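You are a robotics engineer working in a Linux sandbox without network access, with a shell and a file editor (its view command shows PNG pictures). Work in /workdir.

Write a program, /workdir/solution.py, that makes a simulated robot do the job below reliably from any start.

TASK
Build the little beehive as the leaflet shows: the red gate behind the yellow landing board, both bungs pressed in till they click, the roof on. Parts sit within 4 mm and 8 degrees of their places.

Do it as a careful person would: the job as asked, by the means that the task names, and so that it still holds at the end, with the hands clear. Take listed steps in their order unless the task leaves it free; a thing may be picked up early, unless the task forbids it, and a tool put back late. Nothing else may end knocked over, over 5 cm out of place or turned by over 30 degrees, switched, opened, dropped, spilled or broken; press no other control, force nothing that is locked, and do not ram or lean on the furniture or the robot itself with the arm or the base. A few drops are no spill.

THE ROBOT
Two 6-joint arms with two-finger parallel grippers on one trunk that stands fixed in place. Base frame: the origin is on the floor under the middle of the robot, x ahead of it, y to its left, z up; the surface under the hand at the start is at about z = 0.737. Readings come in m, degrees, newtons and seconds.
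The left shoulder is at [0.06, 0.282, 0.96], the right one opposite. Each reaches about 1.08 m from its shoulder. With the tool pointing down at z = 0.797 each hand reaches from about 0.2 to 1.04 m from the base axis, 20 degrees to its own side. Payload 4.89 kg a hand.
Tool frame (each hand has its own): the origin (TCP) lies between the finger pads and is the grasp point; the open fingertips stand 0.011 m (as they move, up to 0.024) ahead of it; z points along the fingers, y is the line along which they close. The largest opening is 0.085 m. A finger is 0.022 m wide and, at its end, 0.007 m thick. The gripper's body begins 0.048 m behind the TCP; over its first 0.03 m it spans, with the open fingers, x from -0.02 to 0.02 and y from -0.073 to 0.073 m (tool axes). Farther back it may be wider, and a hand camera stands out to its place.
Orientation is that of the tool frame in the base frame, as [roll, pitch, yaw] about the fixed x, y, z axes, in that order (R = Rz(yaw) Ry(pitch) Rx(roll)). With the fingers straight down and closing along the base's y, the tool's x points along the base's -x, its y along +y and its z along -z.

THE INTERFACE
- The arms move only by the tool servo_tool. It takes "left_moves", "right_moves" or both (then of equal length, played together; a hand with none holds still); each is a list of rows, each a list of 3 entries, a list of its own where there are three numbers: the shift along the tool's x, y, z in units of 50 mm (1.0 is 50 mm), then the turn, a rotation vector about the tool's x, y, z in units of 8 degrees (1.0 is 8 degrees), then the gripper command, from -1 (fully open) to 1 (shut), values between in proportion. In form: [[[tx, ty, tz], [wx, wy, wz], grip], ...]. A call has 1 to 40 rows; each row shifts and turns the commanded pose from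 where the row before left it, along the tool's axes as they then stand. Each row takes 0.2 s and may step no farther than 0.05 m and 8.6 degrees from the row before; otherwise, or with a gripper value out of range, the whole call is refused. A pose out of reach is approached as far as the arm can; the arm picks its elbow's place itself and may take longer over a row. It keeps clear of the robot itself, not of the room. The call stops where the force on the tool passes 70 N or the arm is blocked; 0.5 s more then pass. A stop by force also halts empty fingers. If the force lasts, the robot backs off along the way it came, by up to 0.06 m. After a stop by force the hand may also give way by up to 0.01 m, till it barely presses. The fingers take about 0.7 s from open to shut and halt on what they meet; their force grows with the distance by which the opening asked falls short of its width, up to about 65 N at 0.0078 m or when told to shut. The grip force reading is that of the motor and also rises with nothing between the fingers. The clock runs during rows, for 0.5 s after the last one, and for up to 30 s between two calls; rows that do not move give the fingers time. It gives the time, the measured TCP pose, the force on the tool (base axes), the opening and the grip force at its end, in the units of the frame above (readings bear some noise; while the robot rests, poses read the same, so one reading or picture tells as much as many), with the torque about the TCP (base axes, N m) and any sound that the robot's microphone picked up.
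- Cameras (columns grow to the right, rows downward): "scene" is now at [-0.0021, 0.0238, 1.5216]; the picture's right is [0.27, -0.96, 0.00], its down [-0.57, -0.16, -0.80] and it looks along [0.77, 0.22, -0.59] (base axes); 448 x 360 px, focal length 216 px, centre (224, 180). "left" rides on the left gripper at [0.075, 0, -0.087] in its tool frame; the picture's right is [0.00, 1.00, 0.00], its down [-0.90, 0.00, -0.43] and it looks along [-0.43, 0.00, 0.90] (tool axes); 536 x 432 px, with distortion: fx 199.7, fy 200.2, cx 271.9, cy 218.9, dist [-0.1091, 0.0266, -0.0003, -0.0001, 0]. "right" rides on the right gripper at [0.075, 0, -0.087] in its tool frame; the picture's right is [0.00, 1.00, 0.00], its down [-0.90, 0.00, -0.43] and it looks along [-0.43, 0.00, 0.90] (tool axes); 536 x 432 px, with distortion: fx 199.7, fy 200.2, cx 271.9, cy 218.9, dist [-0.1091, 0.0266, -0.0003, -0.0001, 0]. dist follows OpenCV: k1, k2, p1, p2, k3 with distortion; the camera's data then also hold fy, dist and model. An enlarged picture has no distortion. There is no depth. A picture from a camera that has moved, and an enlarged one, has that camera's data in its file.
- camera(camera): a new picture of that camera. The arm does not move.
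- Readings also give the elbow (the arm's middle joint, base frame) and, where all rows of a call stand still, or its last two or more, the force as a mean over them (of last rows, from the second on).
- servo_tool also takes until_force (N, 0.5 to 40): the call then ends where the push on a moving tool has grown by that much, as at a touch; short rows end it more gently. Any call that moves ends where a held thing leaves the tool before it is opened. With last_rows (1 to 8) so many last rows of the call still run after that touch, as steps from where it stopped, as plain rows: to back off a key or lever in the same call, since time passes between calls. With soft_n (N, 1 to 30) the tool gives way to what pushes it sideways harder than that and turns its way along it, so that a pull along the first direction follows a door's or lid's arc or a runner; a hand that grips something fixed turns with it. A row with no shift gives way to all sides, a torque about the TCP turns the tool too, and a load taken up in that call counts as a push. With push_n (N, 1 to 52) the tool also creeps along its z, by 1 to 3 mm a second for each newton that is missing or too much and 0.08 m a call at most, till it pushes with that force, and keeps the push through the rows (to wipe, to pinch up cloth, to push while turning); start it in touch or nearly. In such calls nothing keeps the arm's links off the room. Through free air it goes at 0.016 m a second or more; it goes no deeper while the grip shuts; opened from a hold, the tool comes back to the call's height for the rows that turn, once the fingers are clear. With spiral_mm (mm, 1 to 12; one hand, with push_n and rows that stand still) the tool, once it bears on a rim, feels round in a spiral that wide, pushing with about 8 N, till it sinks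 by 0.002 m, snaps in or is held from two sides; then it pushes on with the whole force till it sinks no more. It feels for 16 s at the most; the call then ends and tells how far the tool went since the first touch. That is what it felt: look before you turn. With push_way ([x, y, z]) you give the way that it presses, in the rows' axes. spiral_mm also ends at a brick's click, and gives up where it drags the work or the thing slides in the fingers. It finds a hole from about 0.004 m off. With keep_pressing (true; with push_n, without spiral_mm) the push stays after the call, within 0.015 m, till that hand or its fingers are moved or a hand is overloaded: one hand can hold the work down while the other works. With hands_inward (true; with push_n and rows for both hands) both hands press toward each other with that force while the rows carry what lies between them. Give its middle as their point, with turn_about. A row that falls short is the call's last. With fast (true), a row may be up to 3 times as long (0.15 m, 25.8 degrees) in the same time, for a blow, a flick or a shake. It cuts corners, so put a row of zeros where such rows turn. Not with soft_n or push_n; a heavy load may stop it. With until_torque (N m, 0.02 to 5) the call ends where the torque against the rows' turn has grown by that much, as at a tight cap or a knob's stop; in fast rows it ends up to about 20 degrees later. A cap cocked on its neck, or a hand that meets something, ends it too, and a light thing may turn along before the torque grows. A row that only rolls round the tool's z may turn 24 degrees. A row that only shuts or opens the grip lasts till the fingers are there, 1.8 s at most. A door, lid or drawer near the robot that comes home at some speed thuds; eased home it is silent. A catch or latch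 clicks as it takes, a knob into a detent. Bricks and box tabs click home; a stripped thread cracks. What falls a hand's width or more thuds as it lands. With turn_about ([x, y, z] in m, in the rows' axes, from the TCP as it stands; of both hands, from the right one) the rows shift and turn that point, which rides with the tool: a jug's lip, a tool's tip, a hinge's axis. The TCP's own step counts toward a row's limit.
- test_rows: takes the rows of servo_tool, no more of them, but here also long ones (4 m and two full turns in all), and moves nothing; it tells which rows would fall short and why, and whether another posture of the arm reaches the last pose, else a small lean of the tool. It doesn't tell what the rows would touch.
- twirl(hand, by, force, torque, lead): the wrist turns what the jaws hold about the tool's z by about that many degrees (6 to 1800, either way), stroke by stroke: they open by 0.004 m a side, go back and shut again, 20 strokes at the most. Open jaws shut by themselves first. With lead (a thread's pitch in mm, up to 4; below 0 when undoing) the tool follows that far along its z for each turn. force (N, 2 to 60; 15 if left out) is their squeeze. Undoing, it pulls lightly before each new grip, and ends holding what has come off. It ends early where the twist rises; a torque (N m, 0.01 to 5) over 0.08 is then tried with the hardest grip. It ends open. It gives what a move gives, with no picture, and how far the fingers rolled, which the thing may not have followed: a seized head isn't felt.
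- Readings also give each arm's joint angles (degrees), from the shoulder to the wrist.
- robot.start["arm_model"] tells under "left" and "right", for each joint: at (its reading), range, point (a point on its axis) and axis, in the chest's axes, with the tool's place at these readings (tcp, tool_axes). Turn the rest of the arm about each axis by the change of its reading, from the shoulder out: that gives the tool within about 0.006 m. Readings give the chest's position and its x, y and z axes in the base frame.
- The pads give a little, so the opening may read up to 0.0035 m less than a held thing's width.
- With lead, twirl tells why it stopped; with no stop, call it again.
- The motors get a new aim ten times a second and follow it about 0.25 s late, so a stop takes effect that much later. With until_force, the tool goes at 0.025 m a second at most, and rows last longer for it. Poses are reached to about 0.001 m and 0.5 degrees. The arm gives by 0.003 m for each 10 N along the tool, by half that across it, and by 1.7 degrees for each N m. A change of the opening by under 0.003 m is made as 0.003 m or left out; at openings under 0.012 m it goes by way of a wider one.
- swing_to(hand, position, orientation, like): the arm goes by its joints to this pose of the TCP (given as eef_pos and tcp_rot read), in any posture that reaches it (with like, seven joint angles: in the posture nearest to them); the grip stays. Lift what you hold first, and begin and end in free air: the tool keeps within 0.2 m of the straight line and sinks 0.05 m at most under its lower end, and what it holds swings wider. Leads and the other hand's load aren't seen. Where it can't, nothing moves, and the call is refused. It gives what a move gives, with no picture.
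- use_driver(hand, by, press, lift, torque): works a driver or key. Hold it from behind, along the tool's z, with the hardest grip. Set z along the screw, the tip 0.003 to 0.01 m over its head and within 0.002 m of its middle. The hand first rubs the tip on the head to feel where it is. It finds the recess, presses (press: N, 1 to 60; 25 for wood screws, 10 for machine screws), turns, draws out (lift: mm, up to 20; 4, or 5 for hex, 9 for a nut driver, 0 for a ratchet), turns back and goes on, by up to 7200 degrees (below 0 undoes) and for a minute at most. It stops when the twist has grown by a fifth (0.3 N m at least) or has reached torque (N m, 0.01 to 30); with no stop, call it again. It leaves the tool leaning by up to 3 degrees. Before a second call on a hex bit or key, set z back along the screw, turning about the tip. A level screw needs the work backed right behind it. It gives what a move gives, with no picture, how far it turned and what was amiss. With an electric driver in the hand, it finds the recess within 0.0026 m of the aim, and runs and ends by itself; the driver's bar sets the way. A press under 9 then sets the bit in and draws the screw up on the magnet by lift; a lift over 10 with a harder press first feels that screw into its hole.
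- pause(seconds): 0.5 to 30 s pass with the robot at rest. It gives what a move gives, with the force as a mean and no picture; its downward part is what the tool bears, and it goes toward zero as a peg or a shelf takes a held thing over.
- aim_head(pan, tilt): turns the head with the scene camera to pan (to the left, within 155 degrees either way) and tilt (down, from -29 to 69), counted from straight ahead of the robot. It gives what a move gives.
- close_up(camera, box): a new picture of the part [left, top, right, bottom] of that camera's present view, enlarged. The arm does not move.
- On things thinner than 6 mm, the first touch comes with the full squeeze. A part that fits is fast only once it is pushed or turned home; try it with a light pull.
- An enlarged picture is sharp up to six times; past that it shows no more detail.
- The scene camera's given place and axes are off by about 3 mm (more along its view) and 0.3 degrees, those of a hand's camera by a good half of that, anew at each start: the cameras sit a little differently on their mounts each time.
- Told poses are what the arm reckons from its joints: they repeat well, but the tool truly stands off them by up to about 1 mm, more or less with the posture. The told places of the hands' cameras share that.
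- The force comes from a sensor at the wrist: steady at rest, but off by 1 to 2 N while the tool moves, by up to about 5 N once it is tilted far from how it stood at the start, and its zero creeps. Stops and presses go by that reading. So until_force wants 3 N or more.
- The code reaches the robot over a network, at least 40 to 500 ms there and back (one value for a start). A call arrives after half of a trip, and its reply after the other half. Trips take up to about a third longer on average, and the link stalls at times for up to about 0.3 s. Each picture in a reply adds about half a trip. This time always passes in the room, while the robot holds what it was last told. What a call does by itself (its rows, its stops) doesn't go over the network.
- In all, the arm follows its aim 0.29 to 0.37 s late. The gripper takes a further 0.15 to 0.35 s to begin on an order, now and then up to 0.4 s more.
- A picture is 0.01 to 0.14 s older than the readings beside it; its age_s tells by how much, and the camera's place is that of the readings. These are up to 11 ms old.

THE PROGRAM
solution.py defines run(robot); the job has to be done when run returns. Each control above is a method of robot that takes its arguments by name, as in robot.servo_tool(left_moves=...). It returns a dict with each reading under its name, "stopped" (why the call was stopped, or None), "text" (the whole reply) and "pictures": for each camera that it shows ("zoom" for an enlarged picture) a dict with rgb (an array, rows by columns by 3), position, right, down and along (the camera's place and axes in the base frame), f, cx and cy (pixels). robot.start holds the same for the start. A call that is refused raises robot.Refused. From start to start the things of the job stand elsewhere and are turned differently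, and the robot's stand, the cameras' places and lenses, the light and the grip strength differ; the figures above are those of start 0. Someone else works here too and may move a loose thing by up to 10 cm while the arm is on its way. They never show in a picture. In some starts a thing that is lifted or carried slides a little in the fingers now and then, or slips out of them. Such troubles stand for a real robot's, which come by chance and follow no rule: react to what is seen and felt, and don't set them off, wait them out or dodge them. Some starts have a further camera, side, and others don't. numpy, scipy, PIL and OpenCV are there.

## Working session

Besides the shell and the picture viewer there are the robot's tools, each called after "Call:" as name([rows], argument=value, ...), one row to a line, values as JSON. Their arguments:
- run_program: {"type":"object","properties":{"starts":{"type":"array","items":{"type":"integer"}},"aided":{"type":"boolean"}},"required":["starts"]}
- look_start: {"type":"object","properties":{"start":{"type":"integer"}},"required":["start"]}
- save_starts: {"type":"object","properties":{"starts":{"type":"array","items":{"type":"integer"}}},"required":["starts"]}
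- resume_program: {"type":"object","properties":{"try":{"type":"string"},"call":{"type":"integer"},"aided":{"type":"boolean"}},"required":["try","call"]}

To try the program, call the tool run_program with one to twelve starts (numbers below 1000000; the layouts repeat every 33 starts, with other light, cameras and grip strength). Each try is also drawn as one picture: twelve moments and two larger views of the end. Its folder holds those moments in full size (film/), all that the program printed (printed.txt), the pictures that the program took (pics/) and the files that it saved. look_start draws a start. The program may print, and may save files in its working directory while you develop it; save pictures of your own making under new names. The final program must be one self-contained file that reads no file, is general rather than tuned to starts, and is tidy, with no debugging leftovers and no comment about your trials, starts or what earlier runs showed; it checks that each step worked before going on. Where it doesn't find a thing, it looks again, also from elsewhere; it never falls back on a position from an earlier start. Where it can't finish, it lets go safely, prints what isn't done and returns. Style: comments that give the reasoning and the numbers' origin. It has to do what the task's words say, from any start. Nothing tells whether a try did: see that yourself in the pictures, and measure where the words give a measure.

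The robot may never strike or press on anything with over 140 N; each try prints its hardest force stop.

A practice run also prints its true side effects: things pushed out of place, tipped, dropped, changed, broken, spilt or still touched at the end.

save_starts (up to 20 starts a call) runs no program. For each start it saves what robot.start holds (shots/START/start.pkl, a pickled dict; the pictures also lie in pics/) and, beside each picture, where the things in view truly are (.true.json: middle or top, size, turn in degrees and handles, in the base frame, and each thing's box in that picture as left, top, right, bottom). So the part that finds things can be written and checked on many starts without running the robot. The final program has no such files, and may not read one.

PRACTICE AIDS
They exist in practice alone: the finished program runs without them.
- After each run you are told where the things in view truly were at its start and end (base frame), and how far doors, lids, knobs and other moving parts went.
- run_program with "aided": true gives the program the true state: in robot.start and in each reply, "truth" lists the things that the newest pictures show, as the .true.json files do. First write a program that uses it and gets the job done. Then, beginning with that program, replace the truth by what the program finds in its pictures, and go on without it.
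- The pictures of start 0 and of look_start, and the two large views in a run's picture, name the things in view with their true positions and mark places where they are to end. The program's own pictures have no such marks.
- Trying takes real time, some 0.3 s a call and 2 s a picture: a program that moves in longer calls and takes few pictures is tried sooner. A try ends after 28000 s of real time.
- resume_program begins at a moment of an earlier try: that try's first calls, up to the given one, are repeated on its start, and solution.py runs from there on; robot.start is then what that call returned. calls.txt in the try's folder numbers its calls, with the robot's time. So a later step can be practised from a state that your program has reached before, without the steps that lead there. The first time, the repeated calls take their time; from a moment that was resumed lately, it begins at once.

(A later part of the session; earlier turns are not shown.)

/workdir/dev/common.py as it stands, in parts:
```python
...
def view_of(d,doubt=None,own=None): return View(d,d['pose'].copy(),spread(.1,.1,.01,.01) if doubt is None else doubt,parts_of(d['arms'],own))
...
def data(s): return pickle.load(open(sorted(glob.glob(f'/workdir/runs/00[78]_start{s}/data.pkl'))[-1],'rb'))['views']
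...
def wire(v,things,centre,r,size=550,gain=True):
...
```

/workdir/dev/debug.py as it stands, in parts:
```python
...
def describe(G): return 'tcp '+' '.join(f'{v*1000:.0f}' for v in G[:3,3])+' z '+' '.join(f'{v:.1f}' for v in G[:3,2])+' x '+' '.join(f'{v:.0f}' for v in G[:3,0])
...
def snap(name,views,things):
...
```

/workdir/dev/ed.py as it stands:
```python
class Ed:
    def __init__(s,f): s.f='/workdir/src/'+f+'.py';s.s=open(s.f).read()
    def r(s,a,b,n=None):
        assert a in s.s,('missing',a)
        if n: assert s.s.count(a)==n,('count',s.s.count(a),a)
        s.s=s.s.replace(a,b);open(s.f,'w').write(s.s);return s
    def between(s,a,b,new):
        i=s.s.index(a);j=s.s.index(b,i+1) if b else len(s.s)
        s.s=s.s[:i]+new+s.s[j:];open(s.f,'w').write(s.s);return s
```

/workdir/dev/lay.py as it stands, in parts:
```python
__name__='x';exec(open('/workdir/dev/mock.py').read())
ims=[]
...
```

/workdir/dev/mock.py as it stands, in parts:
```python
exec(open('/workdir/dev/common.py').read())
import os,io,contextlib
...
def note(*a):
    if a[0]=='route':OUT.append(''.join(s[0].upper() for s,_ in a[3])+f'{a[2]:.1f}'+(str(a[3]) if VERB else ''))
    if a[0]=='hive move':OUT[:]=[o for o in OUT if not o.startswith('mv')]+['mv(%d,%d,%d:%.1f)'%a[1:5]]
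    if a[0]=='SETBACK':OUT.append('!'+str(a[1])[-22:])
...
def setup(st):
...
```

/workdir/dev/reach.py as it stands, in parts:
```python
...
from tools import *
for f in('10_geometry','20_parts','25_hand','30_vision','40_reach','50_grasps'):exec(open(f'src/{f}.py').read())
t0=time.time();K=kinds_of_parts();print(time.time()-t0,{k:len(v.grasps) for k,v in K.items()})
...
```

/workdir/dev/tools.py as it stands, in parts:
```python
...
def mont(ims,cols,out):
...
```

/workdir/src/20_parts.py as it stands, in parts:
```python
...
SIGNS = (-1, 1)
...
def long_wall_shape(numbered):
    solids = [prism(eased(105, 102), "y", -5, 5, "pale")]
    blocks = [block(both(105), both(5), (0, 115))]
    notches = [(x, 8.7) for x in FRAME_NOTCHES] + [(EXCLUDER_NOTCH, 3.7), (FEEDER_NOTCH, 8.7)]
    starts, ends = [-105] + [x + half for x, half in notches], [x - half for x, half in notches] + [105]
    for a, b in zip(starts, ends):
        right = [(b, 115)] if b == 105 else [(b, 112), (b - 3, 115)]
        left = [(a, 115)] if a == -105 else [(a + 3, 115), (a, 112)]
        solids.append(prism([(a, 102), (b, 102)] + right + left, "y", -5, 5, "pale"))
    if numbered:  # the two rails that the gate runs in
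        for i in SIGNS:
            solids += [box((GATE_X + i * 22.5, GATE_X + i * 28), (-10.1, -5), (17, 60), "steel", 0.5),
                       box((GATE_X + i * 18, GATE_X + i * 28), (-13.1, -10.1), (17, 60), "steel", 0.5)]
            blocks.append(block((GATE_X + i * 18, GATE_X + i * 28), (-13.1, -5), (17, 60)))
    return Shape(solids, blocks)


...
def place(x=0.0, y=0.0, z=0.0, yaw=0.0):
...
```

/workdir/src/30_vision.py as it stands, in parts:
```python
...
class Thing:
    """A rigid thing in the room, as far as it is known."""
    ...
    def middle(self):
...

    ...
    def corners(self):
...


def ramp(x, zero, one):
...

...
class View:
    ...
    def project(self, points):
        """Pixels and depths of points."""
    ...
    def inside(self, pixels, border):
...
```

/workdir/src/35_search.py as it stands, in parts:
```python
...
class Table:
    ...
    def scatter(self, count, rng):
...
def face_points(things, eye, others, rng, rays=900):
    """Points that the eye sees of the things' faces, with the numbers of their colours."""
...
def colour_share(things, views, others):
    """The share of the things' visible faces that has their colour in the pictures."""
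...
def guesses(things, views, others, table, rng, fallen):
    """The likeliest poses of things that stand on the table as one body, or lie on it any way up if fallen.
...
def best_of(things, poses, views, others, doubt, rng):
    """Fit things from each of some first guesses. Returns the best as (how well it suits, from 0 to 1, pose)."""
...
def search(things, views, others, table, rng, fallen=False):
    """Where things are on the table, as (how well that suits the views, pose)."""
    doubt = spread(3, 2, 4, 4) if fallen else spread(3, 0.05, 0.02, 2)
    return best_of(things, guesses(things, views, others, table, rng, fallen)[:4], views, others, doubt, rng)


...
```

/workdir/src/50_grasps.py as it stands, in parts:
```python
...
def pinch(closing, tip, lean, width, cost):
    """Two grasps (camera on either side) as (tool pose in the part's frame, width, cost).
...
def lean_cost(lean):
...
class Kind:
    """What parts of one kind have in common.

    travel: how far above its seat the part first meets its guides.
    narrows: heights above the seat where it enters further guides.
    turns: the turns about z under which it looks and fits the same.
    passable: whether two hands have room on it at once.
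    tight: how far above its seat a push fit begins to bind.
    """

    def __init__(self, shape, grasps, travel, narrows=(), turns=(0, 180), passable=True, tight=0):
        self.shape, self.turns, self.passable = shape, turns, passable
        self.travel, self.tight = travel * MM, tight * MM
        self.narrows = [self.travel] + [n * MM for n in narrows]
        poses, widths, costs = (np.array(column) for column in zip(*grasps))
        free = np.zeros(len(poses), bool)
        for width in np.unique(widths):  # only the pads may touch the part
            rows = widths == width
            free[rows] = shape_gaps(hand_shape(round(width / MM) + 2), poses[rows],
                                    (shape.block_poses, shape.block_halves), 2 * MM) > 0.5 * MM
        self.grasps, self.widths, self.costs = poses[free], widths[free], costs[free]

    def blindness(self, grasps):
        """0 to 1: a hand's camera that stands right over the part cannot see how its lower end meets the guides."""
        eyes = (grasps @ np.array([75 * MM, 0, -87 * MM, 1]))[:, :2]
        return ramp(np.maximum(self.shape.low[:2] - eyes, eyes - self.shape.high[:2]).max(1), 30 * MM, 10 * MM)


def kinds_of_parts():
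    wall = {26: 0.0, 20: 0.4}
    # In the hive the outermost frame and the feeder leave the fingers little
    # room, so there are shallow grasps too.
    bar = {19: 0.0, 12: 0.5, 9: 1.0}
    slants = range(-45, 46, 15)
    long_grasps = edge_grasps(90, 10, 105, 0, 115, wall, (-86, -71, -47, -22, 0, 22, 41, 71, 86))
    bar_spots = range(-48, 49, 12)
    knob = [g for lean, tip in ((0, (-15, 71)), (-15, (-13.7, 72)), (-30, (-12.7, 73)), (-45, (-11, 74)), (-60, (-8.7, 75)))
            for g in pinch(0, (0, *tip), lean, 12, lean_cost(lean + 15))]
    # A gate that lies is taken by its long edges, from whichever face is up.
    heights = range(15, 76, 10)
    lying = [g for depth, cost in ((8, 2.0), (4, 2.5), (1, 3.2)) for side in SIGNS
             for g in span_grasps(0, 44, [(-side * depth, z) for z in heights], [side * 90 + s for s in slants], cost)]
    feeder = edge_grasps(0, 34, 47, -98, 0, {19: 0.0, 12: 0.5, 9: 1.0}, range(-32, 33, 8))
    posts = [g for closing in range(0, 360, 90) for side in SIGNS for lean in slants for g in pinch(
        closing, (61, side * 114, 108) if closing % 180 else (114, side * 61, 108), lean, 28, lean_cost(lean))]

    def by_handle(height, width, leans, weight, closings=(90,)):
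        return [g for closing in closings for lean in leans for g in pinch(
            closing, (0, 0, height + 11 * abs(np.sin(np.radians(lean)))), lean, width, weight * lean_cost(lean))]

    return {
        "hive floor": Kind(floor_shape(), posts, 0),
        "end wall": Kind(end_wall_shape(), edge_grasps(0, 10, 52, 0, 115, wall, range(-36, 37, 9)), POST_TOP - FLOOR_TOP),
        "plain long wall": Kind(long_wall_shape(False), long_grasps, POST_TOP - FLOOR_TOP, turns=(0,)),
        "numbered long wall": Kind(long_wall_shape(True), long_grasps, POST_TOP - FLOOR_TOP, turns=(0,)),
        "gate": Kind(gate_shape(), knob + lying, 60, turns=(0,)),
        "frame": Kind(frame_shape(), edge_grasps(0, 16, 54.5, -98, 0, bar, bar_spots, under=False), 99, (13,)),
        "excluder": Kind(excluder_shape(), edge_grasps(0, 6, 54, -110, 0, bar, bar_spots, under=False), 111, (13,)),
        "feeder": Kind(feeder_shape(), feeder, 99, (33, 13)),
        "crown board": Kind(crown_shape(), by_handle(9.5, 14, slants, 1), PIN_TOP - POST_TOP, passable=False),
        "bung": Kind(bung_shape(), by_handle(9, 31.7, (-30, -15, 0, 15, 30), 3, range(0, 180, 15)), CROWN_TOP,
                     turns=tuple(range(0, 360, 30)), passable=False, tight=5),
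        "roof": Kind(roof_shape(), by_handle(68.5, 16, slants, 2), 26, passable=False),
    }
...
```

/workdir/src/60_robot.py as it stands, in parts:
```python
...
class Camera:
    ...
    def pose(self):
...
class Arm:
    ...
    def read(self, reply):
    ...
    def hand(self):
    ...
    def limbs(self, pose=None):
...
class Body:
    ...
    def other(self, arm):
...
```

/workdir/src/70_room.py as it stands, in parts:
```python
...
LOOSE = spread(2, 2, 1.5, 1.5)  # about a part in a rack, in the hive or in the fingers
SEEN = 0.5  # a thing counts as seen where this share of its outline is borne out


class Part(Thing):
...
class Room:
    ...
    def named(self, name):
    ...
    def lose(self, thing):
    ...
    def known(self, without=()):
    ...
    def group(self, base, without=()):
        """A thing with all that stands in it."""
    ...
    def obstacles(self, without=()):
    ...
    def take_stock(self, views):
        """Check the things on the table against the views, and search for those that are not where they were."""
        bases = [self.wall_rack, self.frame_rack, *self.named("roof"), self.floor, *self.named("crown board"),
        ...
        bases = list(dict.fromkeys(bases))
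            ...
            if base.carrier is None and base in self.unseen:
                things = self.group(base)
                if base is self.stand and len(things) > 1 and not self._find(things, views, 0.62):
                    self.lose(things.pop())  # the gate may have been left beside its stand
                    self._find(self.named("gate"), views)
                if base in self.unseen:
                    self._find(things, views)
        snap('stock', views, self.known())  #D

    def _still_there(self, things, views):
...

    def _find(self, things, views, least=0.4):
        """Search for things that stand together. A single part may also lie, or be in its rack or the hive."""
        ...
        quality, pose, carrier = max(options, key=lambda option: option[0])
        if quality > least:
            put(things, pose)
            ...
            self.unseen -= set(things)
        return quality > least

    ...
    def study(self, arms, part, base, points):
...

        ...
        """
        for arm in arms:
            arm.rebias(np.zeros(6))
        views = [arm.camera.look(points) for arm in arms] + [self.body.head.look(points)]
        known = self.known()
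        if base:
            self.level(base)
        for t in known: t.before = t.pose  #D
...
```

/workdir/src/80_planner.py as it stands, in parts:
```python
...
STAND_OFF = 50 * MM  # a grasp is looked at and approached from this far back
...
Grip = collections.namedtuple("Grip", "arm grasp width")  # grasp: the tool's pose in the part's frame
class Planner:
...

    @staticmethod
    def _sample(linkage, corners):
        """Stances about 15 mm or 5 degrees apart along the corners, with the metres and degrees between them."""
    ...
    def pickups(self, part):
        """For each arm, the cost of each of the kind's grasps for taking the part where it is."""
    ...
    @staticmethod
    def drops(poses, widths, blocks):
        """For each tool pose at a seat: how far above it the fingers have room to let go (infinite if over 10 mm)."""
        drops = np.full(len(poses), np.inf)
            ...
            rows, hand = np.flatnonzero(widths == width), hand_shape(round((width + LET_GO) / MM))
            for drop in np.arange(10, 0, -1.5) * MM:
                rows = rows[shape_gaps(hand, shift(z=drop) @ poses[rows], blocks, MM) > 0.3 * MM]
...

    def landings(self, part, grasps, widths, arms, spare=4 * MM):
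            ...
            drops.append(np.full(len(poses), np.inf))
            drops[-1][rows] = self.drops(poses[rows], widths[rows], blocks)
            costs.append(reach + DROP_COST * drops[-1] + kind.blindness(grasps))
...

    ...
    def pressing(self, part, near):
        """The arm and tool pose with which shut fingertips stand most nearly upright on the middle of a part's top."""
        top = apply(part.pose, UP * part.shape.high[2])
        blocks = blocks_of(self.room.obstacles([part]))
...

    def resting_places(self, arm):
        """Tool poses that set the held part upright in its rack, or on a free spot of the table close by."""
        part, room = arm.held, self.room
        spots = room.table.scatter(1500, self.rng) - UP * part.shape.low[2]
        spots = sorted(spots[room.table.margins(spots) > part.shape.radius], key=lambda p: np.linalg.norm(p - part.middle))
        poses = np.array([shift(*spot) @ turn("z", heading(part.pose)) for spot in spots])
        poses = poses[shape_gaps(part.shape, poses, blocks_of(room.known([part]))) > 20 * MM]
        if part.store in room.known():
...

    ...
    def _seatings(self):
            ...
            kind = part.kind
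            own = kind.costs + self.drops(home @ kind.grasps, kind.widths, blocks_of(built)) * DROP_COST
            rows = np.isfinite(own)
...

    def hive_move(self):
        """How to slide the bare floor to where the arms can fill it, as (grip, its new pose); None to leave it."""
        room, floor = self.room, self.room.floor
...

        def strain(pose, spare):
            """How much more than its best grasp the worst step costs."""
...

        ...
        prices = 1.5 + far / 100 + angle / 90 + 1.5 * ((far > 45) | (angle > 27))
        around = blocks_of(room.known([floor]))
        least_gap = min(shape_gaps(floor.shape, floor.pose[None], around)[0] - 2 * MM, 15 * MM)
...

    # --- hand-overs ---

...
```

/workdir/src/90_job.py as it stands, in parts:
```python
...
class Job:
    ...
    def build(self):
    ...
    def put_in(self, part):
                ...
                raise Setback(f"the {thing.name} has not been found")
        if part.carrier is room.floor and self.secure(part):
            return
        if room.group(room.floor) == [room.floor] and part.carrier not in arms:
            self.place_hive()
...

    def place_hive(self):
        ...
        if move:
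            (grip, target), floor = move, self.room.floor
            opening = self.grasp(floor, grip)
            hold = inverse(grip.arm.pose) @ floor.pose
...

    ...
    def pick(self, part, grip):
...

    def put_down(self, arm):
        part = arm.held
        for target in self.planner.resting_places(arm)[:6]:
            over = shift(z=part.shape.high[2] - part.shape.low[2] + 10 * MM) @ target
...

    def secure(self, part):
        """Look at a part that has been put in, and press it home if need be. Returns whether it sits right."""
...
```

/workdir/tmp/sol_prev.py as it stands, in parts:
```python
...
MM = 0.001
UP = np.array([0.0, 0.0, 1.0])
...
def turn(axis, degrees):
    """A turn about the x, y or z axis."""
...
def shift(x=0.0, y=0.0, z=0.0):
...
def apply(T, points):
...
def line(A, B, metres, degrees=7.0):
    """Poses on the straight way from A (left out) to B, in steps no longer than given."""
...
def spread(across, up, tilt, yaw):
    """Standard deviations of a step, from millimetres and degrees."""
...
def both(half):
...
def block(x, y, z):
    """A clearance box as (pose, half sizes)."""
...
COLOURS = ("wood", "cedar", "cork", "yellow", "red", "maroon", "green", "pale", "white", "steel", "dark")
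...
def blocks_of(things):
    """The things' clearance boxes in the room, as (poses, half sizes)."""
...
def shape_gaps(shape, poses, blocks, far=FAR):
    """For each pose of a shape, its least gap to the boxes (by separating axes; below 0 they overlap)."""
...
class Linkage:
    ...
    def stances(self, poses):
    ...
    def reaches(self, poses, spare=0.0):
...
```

View /workdir/tmp/m.png

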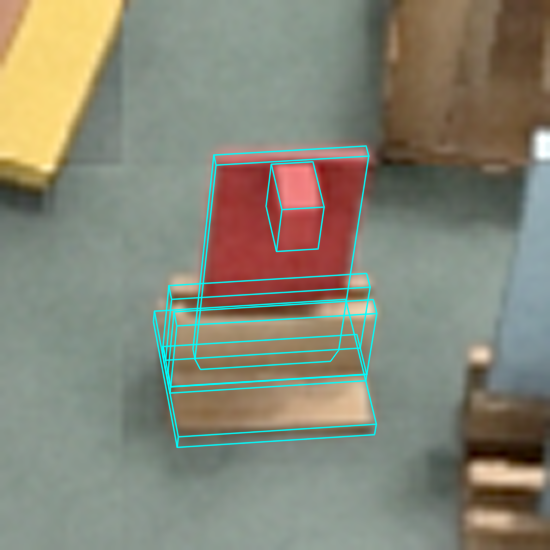

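```bash
cd /workdir && export OMP_NUM_THREADS=1; cat > /tmp/e.py <<'E'
import sys;sys.path.insert(0,'/workdir/dev')
from ed import Ed
e=Ed('20_parts')
e.r("blocks = [block(both(105), both(5), (0, 115))]","blocks = [block(both(105), both(5), (0, 102))]")
e.r('''+ right + left, "y", -5, 5, "pale"))
''','''+ right + left, "y", -5, 5, "pale"))
        blocks.append(block((a, b), both(5), (102, 115)))
''')
e=Ed('35_search')
e.r("rng, fallen)[:4]","rng, fallen)[:6]")
e=Ed('50_grasps')
e.r('''    bar_spots =''','''    # Held by two of its teeth, a long wall lets the hand lean across it, which adds much reach.
    long_grasps += [g for lean in (15, 30, 60) for side in SIGNS for g in pinch(
        0, (6, -side * 15, 110.4) if lean == 60 else (6, 0, 103.5 + lean / 10), side * lean, 44.6, 1.3 + lean_cost(lean))]
    bar_spots =''')
e.between("    knob = [g for","    # A gate that lies",'''    # At each lean the pads cover as much of the gate's knob as they can without touching its plate.
    tips = {45: (-24.5, 85), 30: (-22.2, 80), 15: (-19.2, 75), 0: (-15, 71),
            -15: (-13.7, 72), -30: (-12.7, 73), -45: (-11, 74), -60: (-8.7, 75)}
    knob = [g for lean, tip in tips.items() for g in pinch(0, (0, *tip), lean, 12, lean_cost(lean + 15) / 2)]
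''')
e.r("passable=True, tight=0):","passable=True, tight=0, slide=10):").r("self.travel, self.tight = travel * MM, tight * MM","self.travel, self.tight, self.slide = travel * MM, tight * MM, slide * MM")
e.r('''begins to bind.
''','''begins to bind.
    slide: how far above its seat it is guided well enough to be let go.
''')
e.r("knob + lying, 60, turns=(0,))","knob + lying, 60, turns=(0,), slide=22)")
e=Ed('70_room')
e.between("                things = self.group(base)\n                if base is self.stand","        snap('stock'",'''                things = self.group(base)
                found = self._find(things, views)
                if base is self.stand and len(things) > 1 and not (found and colour_share(things[1:], views, self.known()) > 0.6):
                    for thing in things[::-1]:  # the gate has been left beside its stand, or leaning on it
                        self.lose(thing)
                    for thing in things[::-1]:
                        self._find([thing], views)
''')
e.r("views, least=0.4):","views):").r("if quality > least:","if quality > FOUND:").r("return quality > least","return quality > FOUND")
e.r("is borne out\n","is borne out\nFOUND = 0.4  # and as found where that share, times the share of its faces with the right colour, is this large\n")
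e=Ed('80_planner')
e.r("def drops(poses, widths, blocks):","def drops(kind, poses, widths, blocks):").r("(infinite if over 10 mm)","(infinite if that is too far)").r("np.arange(10, 0, -1.5) * MM","np.arange(kind.slide, 0, -1.5 * MM)")
e.r("self.drops(poses[rows]","self.drops(kind, poses[rows]").r("self.drops(home @","self.drops(kind, home @")
e.r('''def resting_places(self, arm):
        """Tool poses that set the held part upright in its rack, or on a free spot of the table close by."""''','''def resting_places(self, arm, reserved):
        """Tool poses that set the held part upright in its rack, or on the table close by, clear of reserved things."""''')
e.r("blocks_of(room.known([part]))) > 20 * MM]","blocks_of([*room.known([part]), *reserved])) > 35 * MM]")
e.r("room.table.scatter(1500,","room.table.scatter(3000,").r("> part.shape.radius], key","> part.shape.radius + 30 * MM], key")
e.r('''    @staticmethod
    def _reach_costs''','''    def handiest(self, part):
        """The grips that can take a part where it is, the best first."""
        kind = part.kind
        options = [(cost, Grip(arm, grasp, width)) for arm, costs in self.pickups(part).items()
                   for cost, grasp, width in zip(costs + kind.costs, kind.grasps, kind.widths) if np.isfinite(cost)]
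        return [grip for _, grip in sorted(options, key=lambda option: option[0])]

    @staticmethod
    def _reach_costs''')
e.r('''as (grip, its new pose); None to leave it."""''','''or None to leave it.

        Returns the grip, the floor's poses on the way, and the bungs that have to be cleared off that way.
        """''')
e.between("        around = blocks_of(room.known([floor]))","    # --- hand-overs",'''        bungs = [bung for bung in room.named("bung") if bung in room.known() and self.handiest(bung)]
        around = blocks_of(room.known([floor, *bungs]))
        least_gap = min(shape_gaps(floor.shape, floor.pose[None], around)[0] - 2 * MM, 8 * MM)
        grips = self.handiest(floor)
        for price, (x, y, yaw) in sorted(zip(prices, moves.tolist())):
            if price >= least:
                break
            way = line(floor.pose, place(x, y) @ floor.pose @ turn("z", yaw), 10 * MM, 4)
            gaps = shape_gaps(floor.shape, way, around)
            if gaps.min() > least_gap:
                cleared = [bung for bung in bungs if shape_gaps(floor.shape, way, blocks_of([bung])).min() < 12 * MM]
                total = price + 0.5 * len(cleared) + ramp(gaps[-1], 50 * MM, 10 * MM) + strain(way[-1], 14 * MM)
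                grip = self._towing_grip(way, grips) if total < least else None
                if grip:
                    best, least = (grip, way, cleared), total
                    note('hive move', x, y, yaw, round(total, 2), len(cleared), gaps[-1], grip.arm.side, describe(grip.grasp))  #D
        return best

    def _towing_grip(self, way, grips):
        blocks = blocks_of(self.room.obstacles([self.room.floor]))
        for grip in grips:
            poses = np.concatenate([way @ grip.grasp, [way[-1] @ grip.grasp @ shift(z=-STAND_OFF)]])
            linkage = grip.arm.linkage
            if linkage.reaches(poses, 10 * MM).all() and linkage.gaps(poses, grip.width + 24 * MM, blocks).min() > 8 * MM:
                return grip
        return None

''')
e.r('''        top = apply(part.pose, UP * part.shape.high[2])''','''        top = apply(part.pose, (*part.shape.middle[:2], part.shape.high[2]))''')
e=Ed('90_job')
e.r('''            (grip, target), floor = move, self.room.floor
''','''            (grip, way, cleared), floor = move, self.room.floor
            target = way[-1]
            for bung in cleared:
                self.pick(bung, self.planner.handiest(bung)[0])
                self.put_down(bung.carrier, [Thing("way", floor.shape, pose) for pose in way])
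''')
e.r("def put_down(self, arm):","def put_down(self, arm, reserved=()):").r("resting_places(arm)[:6]","resting_places(arm, reserved)[:6]")
e.r('''        if part.carrier is room.floor and self.secure(part):
            return
''','''        for arm in arms:
            if arm.held not in (None, part):
                self.put_down(arm)
        if part.carrier is room.floor and self.secure(part):
            return
''')
E
python3 /tmp/e.py; sed -i "s/'mv(%d,%d,%d:%.1f)'%a\[1:5\]/'mv(%d,%d,%d:%.1f b%d)'%a[1:6]/" dev/mock.py; rm tmp/lay*.pkl; (python3 dev/mock.py 0 1 2 3 5 7 > /tmp/m1 2>&1 & python3 dev/mock.py 9 10 14 15 17 19 > /tmp/m2 2>&1; wait); cat /tmp/m1 /tmp/m2
```

```text
0 12s 0 L0.0 L0.1 L0.3 L0.3 L1.2 L1.7 L1.4 L1.4 R1.4 R0.8 R1.6 R1.1 L0.6 L0.0 L0.0 L0.0
1 14s 0 L0.0 L1.4 L0.3 L0.3 L1.2 L1.6 L1.1 L1.1 L1.1 L0.8 L1.7 RL4.9 RL4.2 L0.6 L0.0 L0.0 L0.0
2 14s 0 L0.4 R0.0 R0.3 L0.5 RL5.0 RL3.0 L1.6 L1.4 L1.4 L1.9 R1.0 R1.7 R1.1 L0.6 L0.0 L0.0 L0.0
3 14s 0 L0.0 R0.0 L0.3 L0.3 LR5.0 LR3.0 L1.6 L1.4 R1.4 R1.1 R0.5 R1.4 R1.1 L0.6 L0.0 L0.0 L0.0
5 12s 0 mv(0,0,9:3.6 b0) L0.1 L0.4 L3.0 L0.3 L1.2 L1.9 L1.9 L2.1 R2.1 R1.4 R2.2 RL5.0 RL4.6 L1.2 L0.3 L0.3 L2.0
7 14s 0 L0.0 L0.0 L0.3 L0.3 LR5.0 LR3.0 L1.6 L1.1 L1.1 R1.1 R0.5 R1.4 R1.1 L0.6 L0.0 L0.0 L0.0
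9 13s 0 L0.1 L0.1 L0.3 L2.6 LRL9.4 LRL8.2 RL3.2 !ft arm has no free way !ft arm has no free way FAIL
10 11s 0 L0.0 L0.4 L0.3 L0.5 L1.4 !ft arm has no free way !ft arm has no free way FAIL
14 15s 0 L0.0 R0.5 L0.5 L0.3 LR5.1 LR3.0 L2.1 R1.9 R1.9 R1.6 R0.9 R1.9 RL4.9 RL4.4 L0.8 L0.0 L0.3 L0.2
15 18s 0 mv(-30,20,27:4.7 b1) L0.0 L0.4 L0.3 L0.3 L1.2 !ft arm has no free way L2.1 L1.6 L1.9 L1.9 L1.4 L2.2 RL4.9 RL4.4 L0.6 L0.0 L0.3 L0.6
17 13s 0 mv(-40,-20,-27:3.5 b1) R0.1 R0.4 L0.3 L0.3 L1.2 R1.6 R1.1 R1.1 R1.1 R0.5 R1.6 R1.4 L0.6 L0.3 L0.3 L0.0
19 12s 0 unseen gate's stand L0.0 L0.0 L0.3 L0.3 ! the gate to its place ! the gate to its place FAIL
```

```bash
cd /workdir && export OMP_NUM_THREADS=1; cat > /tmp/a.py <<'E'
__name__='x';exec(open('/workdir/dev/mock.py').read())
_w=Planner.way
def way(self,arm,target):
    r=_w(self,arm,target)
    if r is None:
        P=np.array([arm.pose,target]);o=self.body.other(arm)
        print(job.done,arm.side,arm.held and arm.held.name,'gaps',self.gaps(arm,P)*1000,'open',arm.opening,arm.asked,'\n',arm.linkage.stances(P),P[:,:3,3].ravel())
        for t in self.room.obstacles([arm.held])+[o.hand()]+o.limbs():
            g=arm.linkage.gaps(P,max(arm.opening,arm.asked),blocks_of([t]))
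            if arm.held:g=np.r_[g,shape_gaps(arm.held.shape,P@arm.hold,blocks_of([t]))]
            if g.min()<0.012:print('  ',t.name,g*1000)
        raise KeyError
    return r
Planner.way=way
for st in (9,10,15):
    job=setup(st)
    try:job.build()
    except KeyError:pass
job=setup(19);room=job.room;g=room.named('gate')[0];print(g.pose,g.corners[:,2].min()-room.table.height)
print({a.side:np.isfinite(c).sum() for a,c in job.planner.pickups(g).items()})
for x in job.planner.handiest(g)[:6]:print(x.arm.side,describe(x.grasp))
v=view_of(data(19)['over']);K=room.known()
ims=[]
for P in guesses([room.stand],[v],K,room.table,room.rng,False)[:12]:
    q=best_of([room.stand],[P],[v],K,spread(3,.05,.02,2),room.rng)[0]
    im=wire(v,[room.stand],g.middle,45,300);cv2.putText(im,'%.2f %.2f'%(q,colour_share([room.stand],[v],K)),(3,14),0,.5,(0,255,255));ims.append((q,im))
mont([wire(v,[],g.middle,45,300)]+[i for q,i in sorted(ims,key=lambda t:-t[0])[:3]],4,'/workdir/tmp/m.png')
E
python3 /tmp/a.py
```

```text
4 left gate gaps [60.    0.46] open 0.012 0.0 
 [[ 0.02  0.44  0.24 -0.04 -1.07  1.61]
 [-0.19  0.77  0.19  0.26  0.03 -0.11]] [0.6  0.09 1.08 0.95 0.12 0.94]
   numbered long wall [60.   47.15 60.    0.46]
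4 left gate gaps [15.    0.46] open 0.012 0.0 
 [[-0.29  0.6   0.18 -0.18 -0.19  2.35]
 [-0.24  0.72  0.2   0.26  0.05 -0.21]] [0.64 0.06 0.89 0.89 0.09 0.95]
   numbered long wall [60.   47.15 60.    0.46]
4 left gate gaps [15.02  0.52] open 0.012 0.0 
 [[-0.35  0.6   0.17  0.   -0.    2.43]
 [-0.29  0.75  0.23  0.    0.    0.89]] [0.68 0.06 0.89 0.84 0.05 0.94]
   numbered long wall [60.   46.   60.    0.52]
[[ 0.15 -0.4   0.9   0.52]
 [ 0.34 -0.84 -0.43  0.22]
 [ 0.93  0.37  0.02  0.76]
 [ 0.    0.    0.    1.  ]] 0.0034014717927918214
{'left': np.int64(0), 'right': np.int64(0)}
```

View /workdir/tmp/m.png

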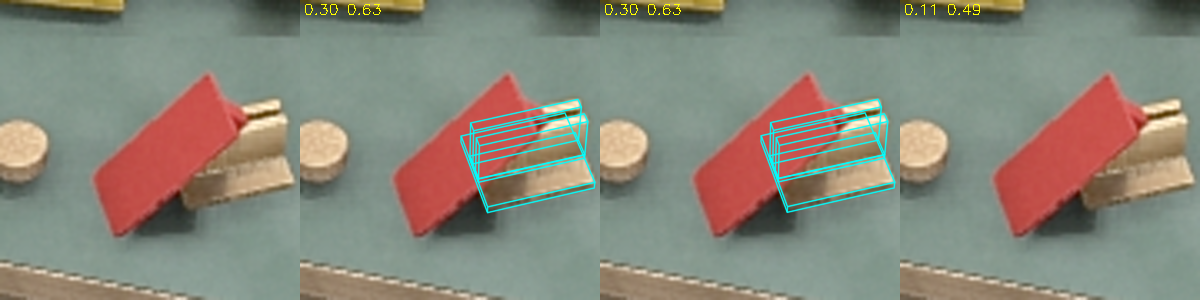

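```bash
cd /workdir && export OMP_NUM_THREADS=1; cat > /tmp/a.py <<'E'
__name__='x';exec(open('/workdir/dev/mock.py').read())
for st in (0,1,2,3,5,7,9,10,14,15,17,19):
    room=setup(st).room;v=view_of(data(st)['over']);K=room.known();S={}
    for t in K:
        if t.name=='leaflet':continue
        p,c=face_points([t],v.eye,K+v.robot_parts,room.rng)
        px=np.rint(v.project(p)[0]).astype(int);m=v.inside(px,0)
        for ci in np.unique(c):S.setdefault(COLOURS[ci],[]).append(v.rgb[px[m&(c==ci),1],px[m&(c==ci),0]])
    px=np.rint(v.project(room.table.scatter(2000,room.rng))[0]).astype(int);px=px[v.inside(px,0)];S['table']=[v.rgb[px[:,1],px[:,0]]]
    o=[]
    for k in('table','wood','cork','pale','white'):
        L=np.log(np.vstack(S[k])+6);r,b=L[:,0]-L[:,1],L[:,2]-L[:,1]
        o.append(f'{k} {np.median(r):.2f} {np.median(b):.2f}'+(f' [{np.percentile(r,15):.2f} {np.percentile(r-b,15):.2f}]' if k=='wood' else ''))
    print(st,*o,sep=' | ')
E
python3 /tmp/a.py
```

```text
0 | table 0.00 -0.20 | wood 0.27 -0.43 [0.19 0.53] | cork 0.28 -0.36 | pale -0.11 -0.05 | white 0.06 -0.08
1 | table -0.02 -0.10 | wood 0.21 -0.33 [0.15 0.40] | cork 0.25 -0.29 | pale -0.18 0.02 | white 0.07 -0.01
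2 | table -0.03 -0.18 | wood 0.25 -0.41 [0.18 0.50] | cork 0.27 -0.35 | pale -0.13 -0.03 | white 0.07 -0.08
3 | table -0.03 -0.18 | wood 0.24 -0.42 [0.18 0.52] | cork 0.25 -0.37 | pale -0.18 -0.04 | white 0.05 -0.07
5 | table -0.06 -0.12 | wood 0.20 -0.36 [0.13 0.40] | cork 0.22 -0.31 | pale -0.20 0.01 | white 0.04 -0.03
7 | table -0.07 -0.17 | wood 0.20 -0.38 [0.14 0.45] | cork 0.23 -0.34 | pale -0.16 -0.01 | white 0.05 -0.05
9 | table -0.01 -0.13 | wood 0.25 -0.37 [0.18 0.48] | cork 0.28 -0.33 | pale -0.12 -0.04 | white 0.06 -0.04
10 | table 0.00 -0.16 | wood 0.23 -0.37 [0.16 0.45] | cork 0.26 -0.32 | pale -0.12 0.00 | white 0.04 -0.04
14 | table 0.05 -0.22 | wood 0.27 -0.45 [0.19 0.52] | cork 0.25 -0.37 | pale -0.05 -0.08 | white 0.14 -0.13
15 | table -0.09 -0.17 | wood 0.24 -0.42 [0.14 0.45] | cork 0.24 -0.37 | pale -0.14 -0.08 | white 0.06 -0.11
17 | table -0.04 -0.19 | wood 0.28 -0.44 [0.20 0.56] | cork 0.30 -0.38 | pale -0.11 -0.07 | white 0.12 -0.11
19 | table -0.04 -0.09 | wood 0.17 -0.35 [0.11 0.36] | cork 0.20 -0.29 | pale -0.21 0.02 | white 0.03 -0.01
```

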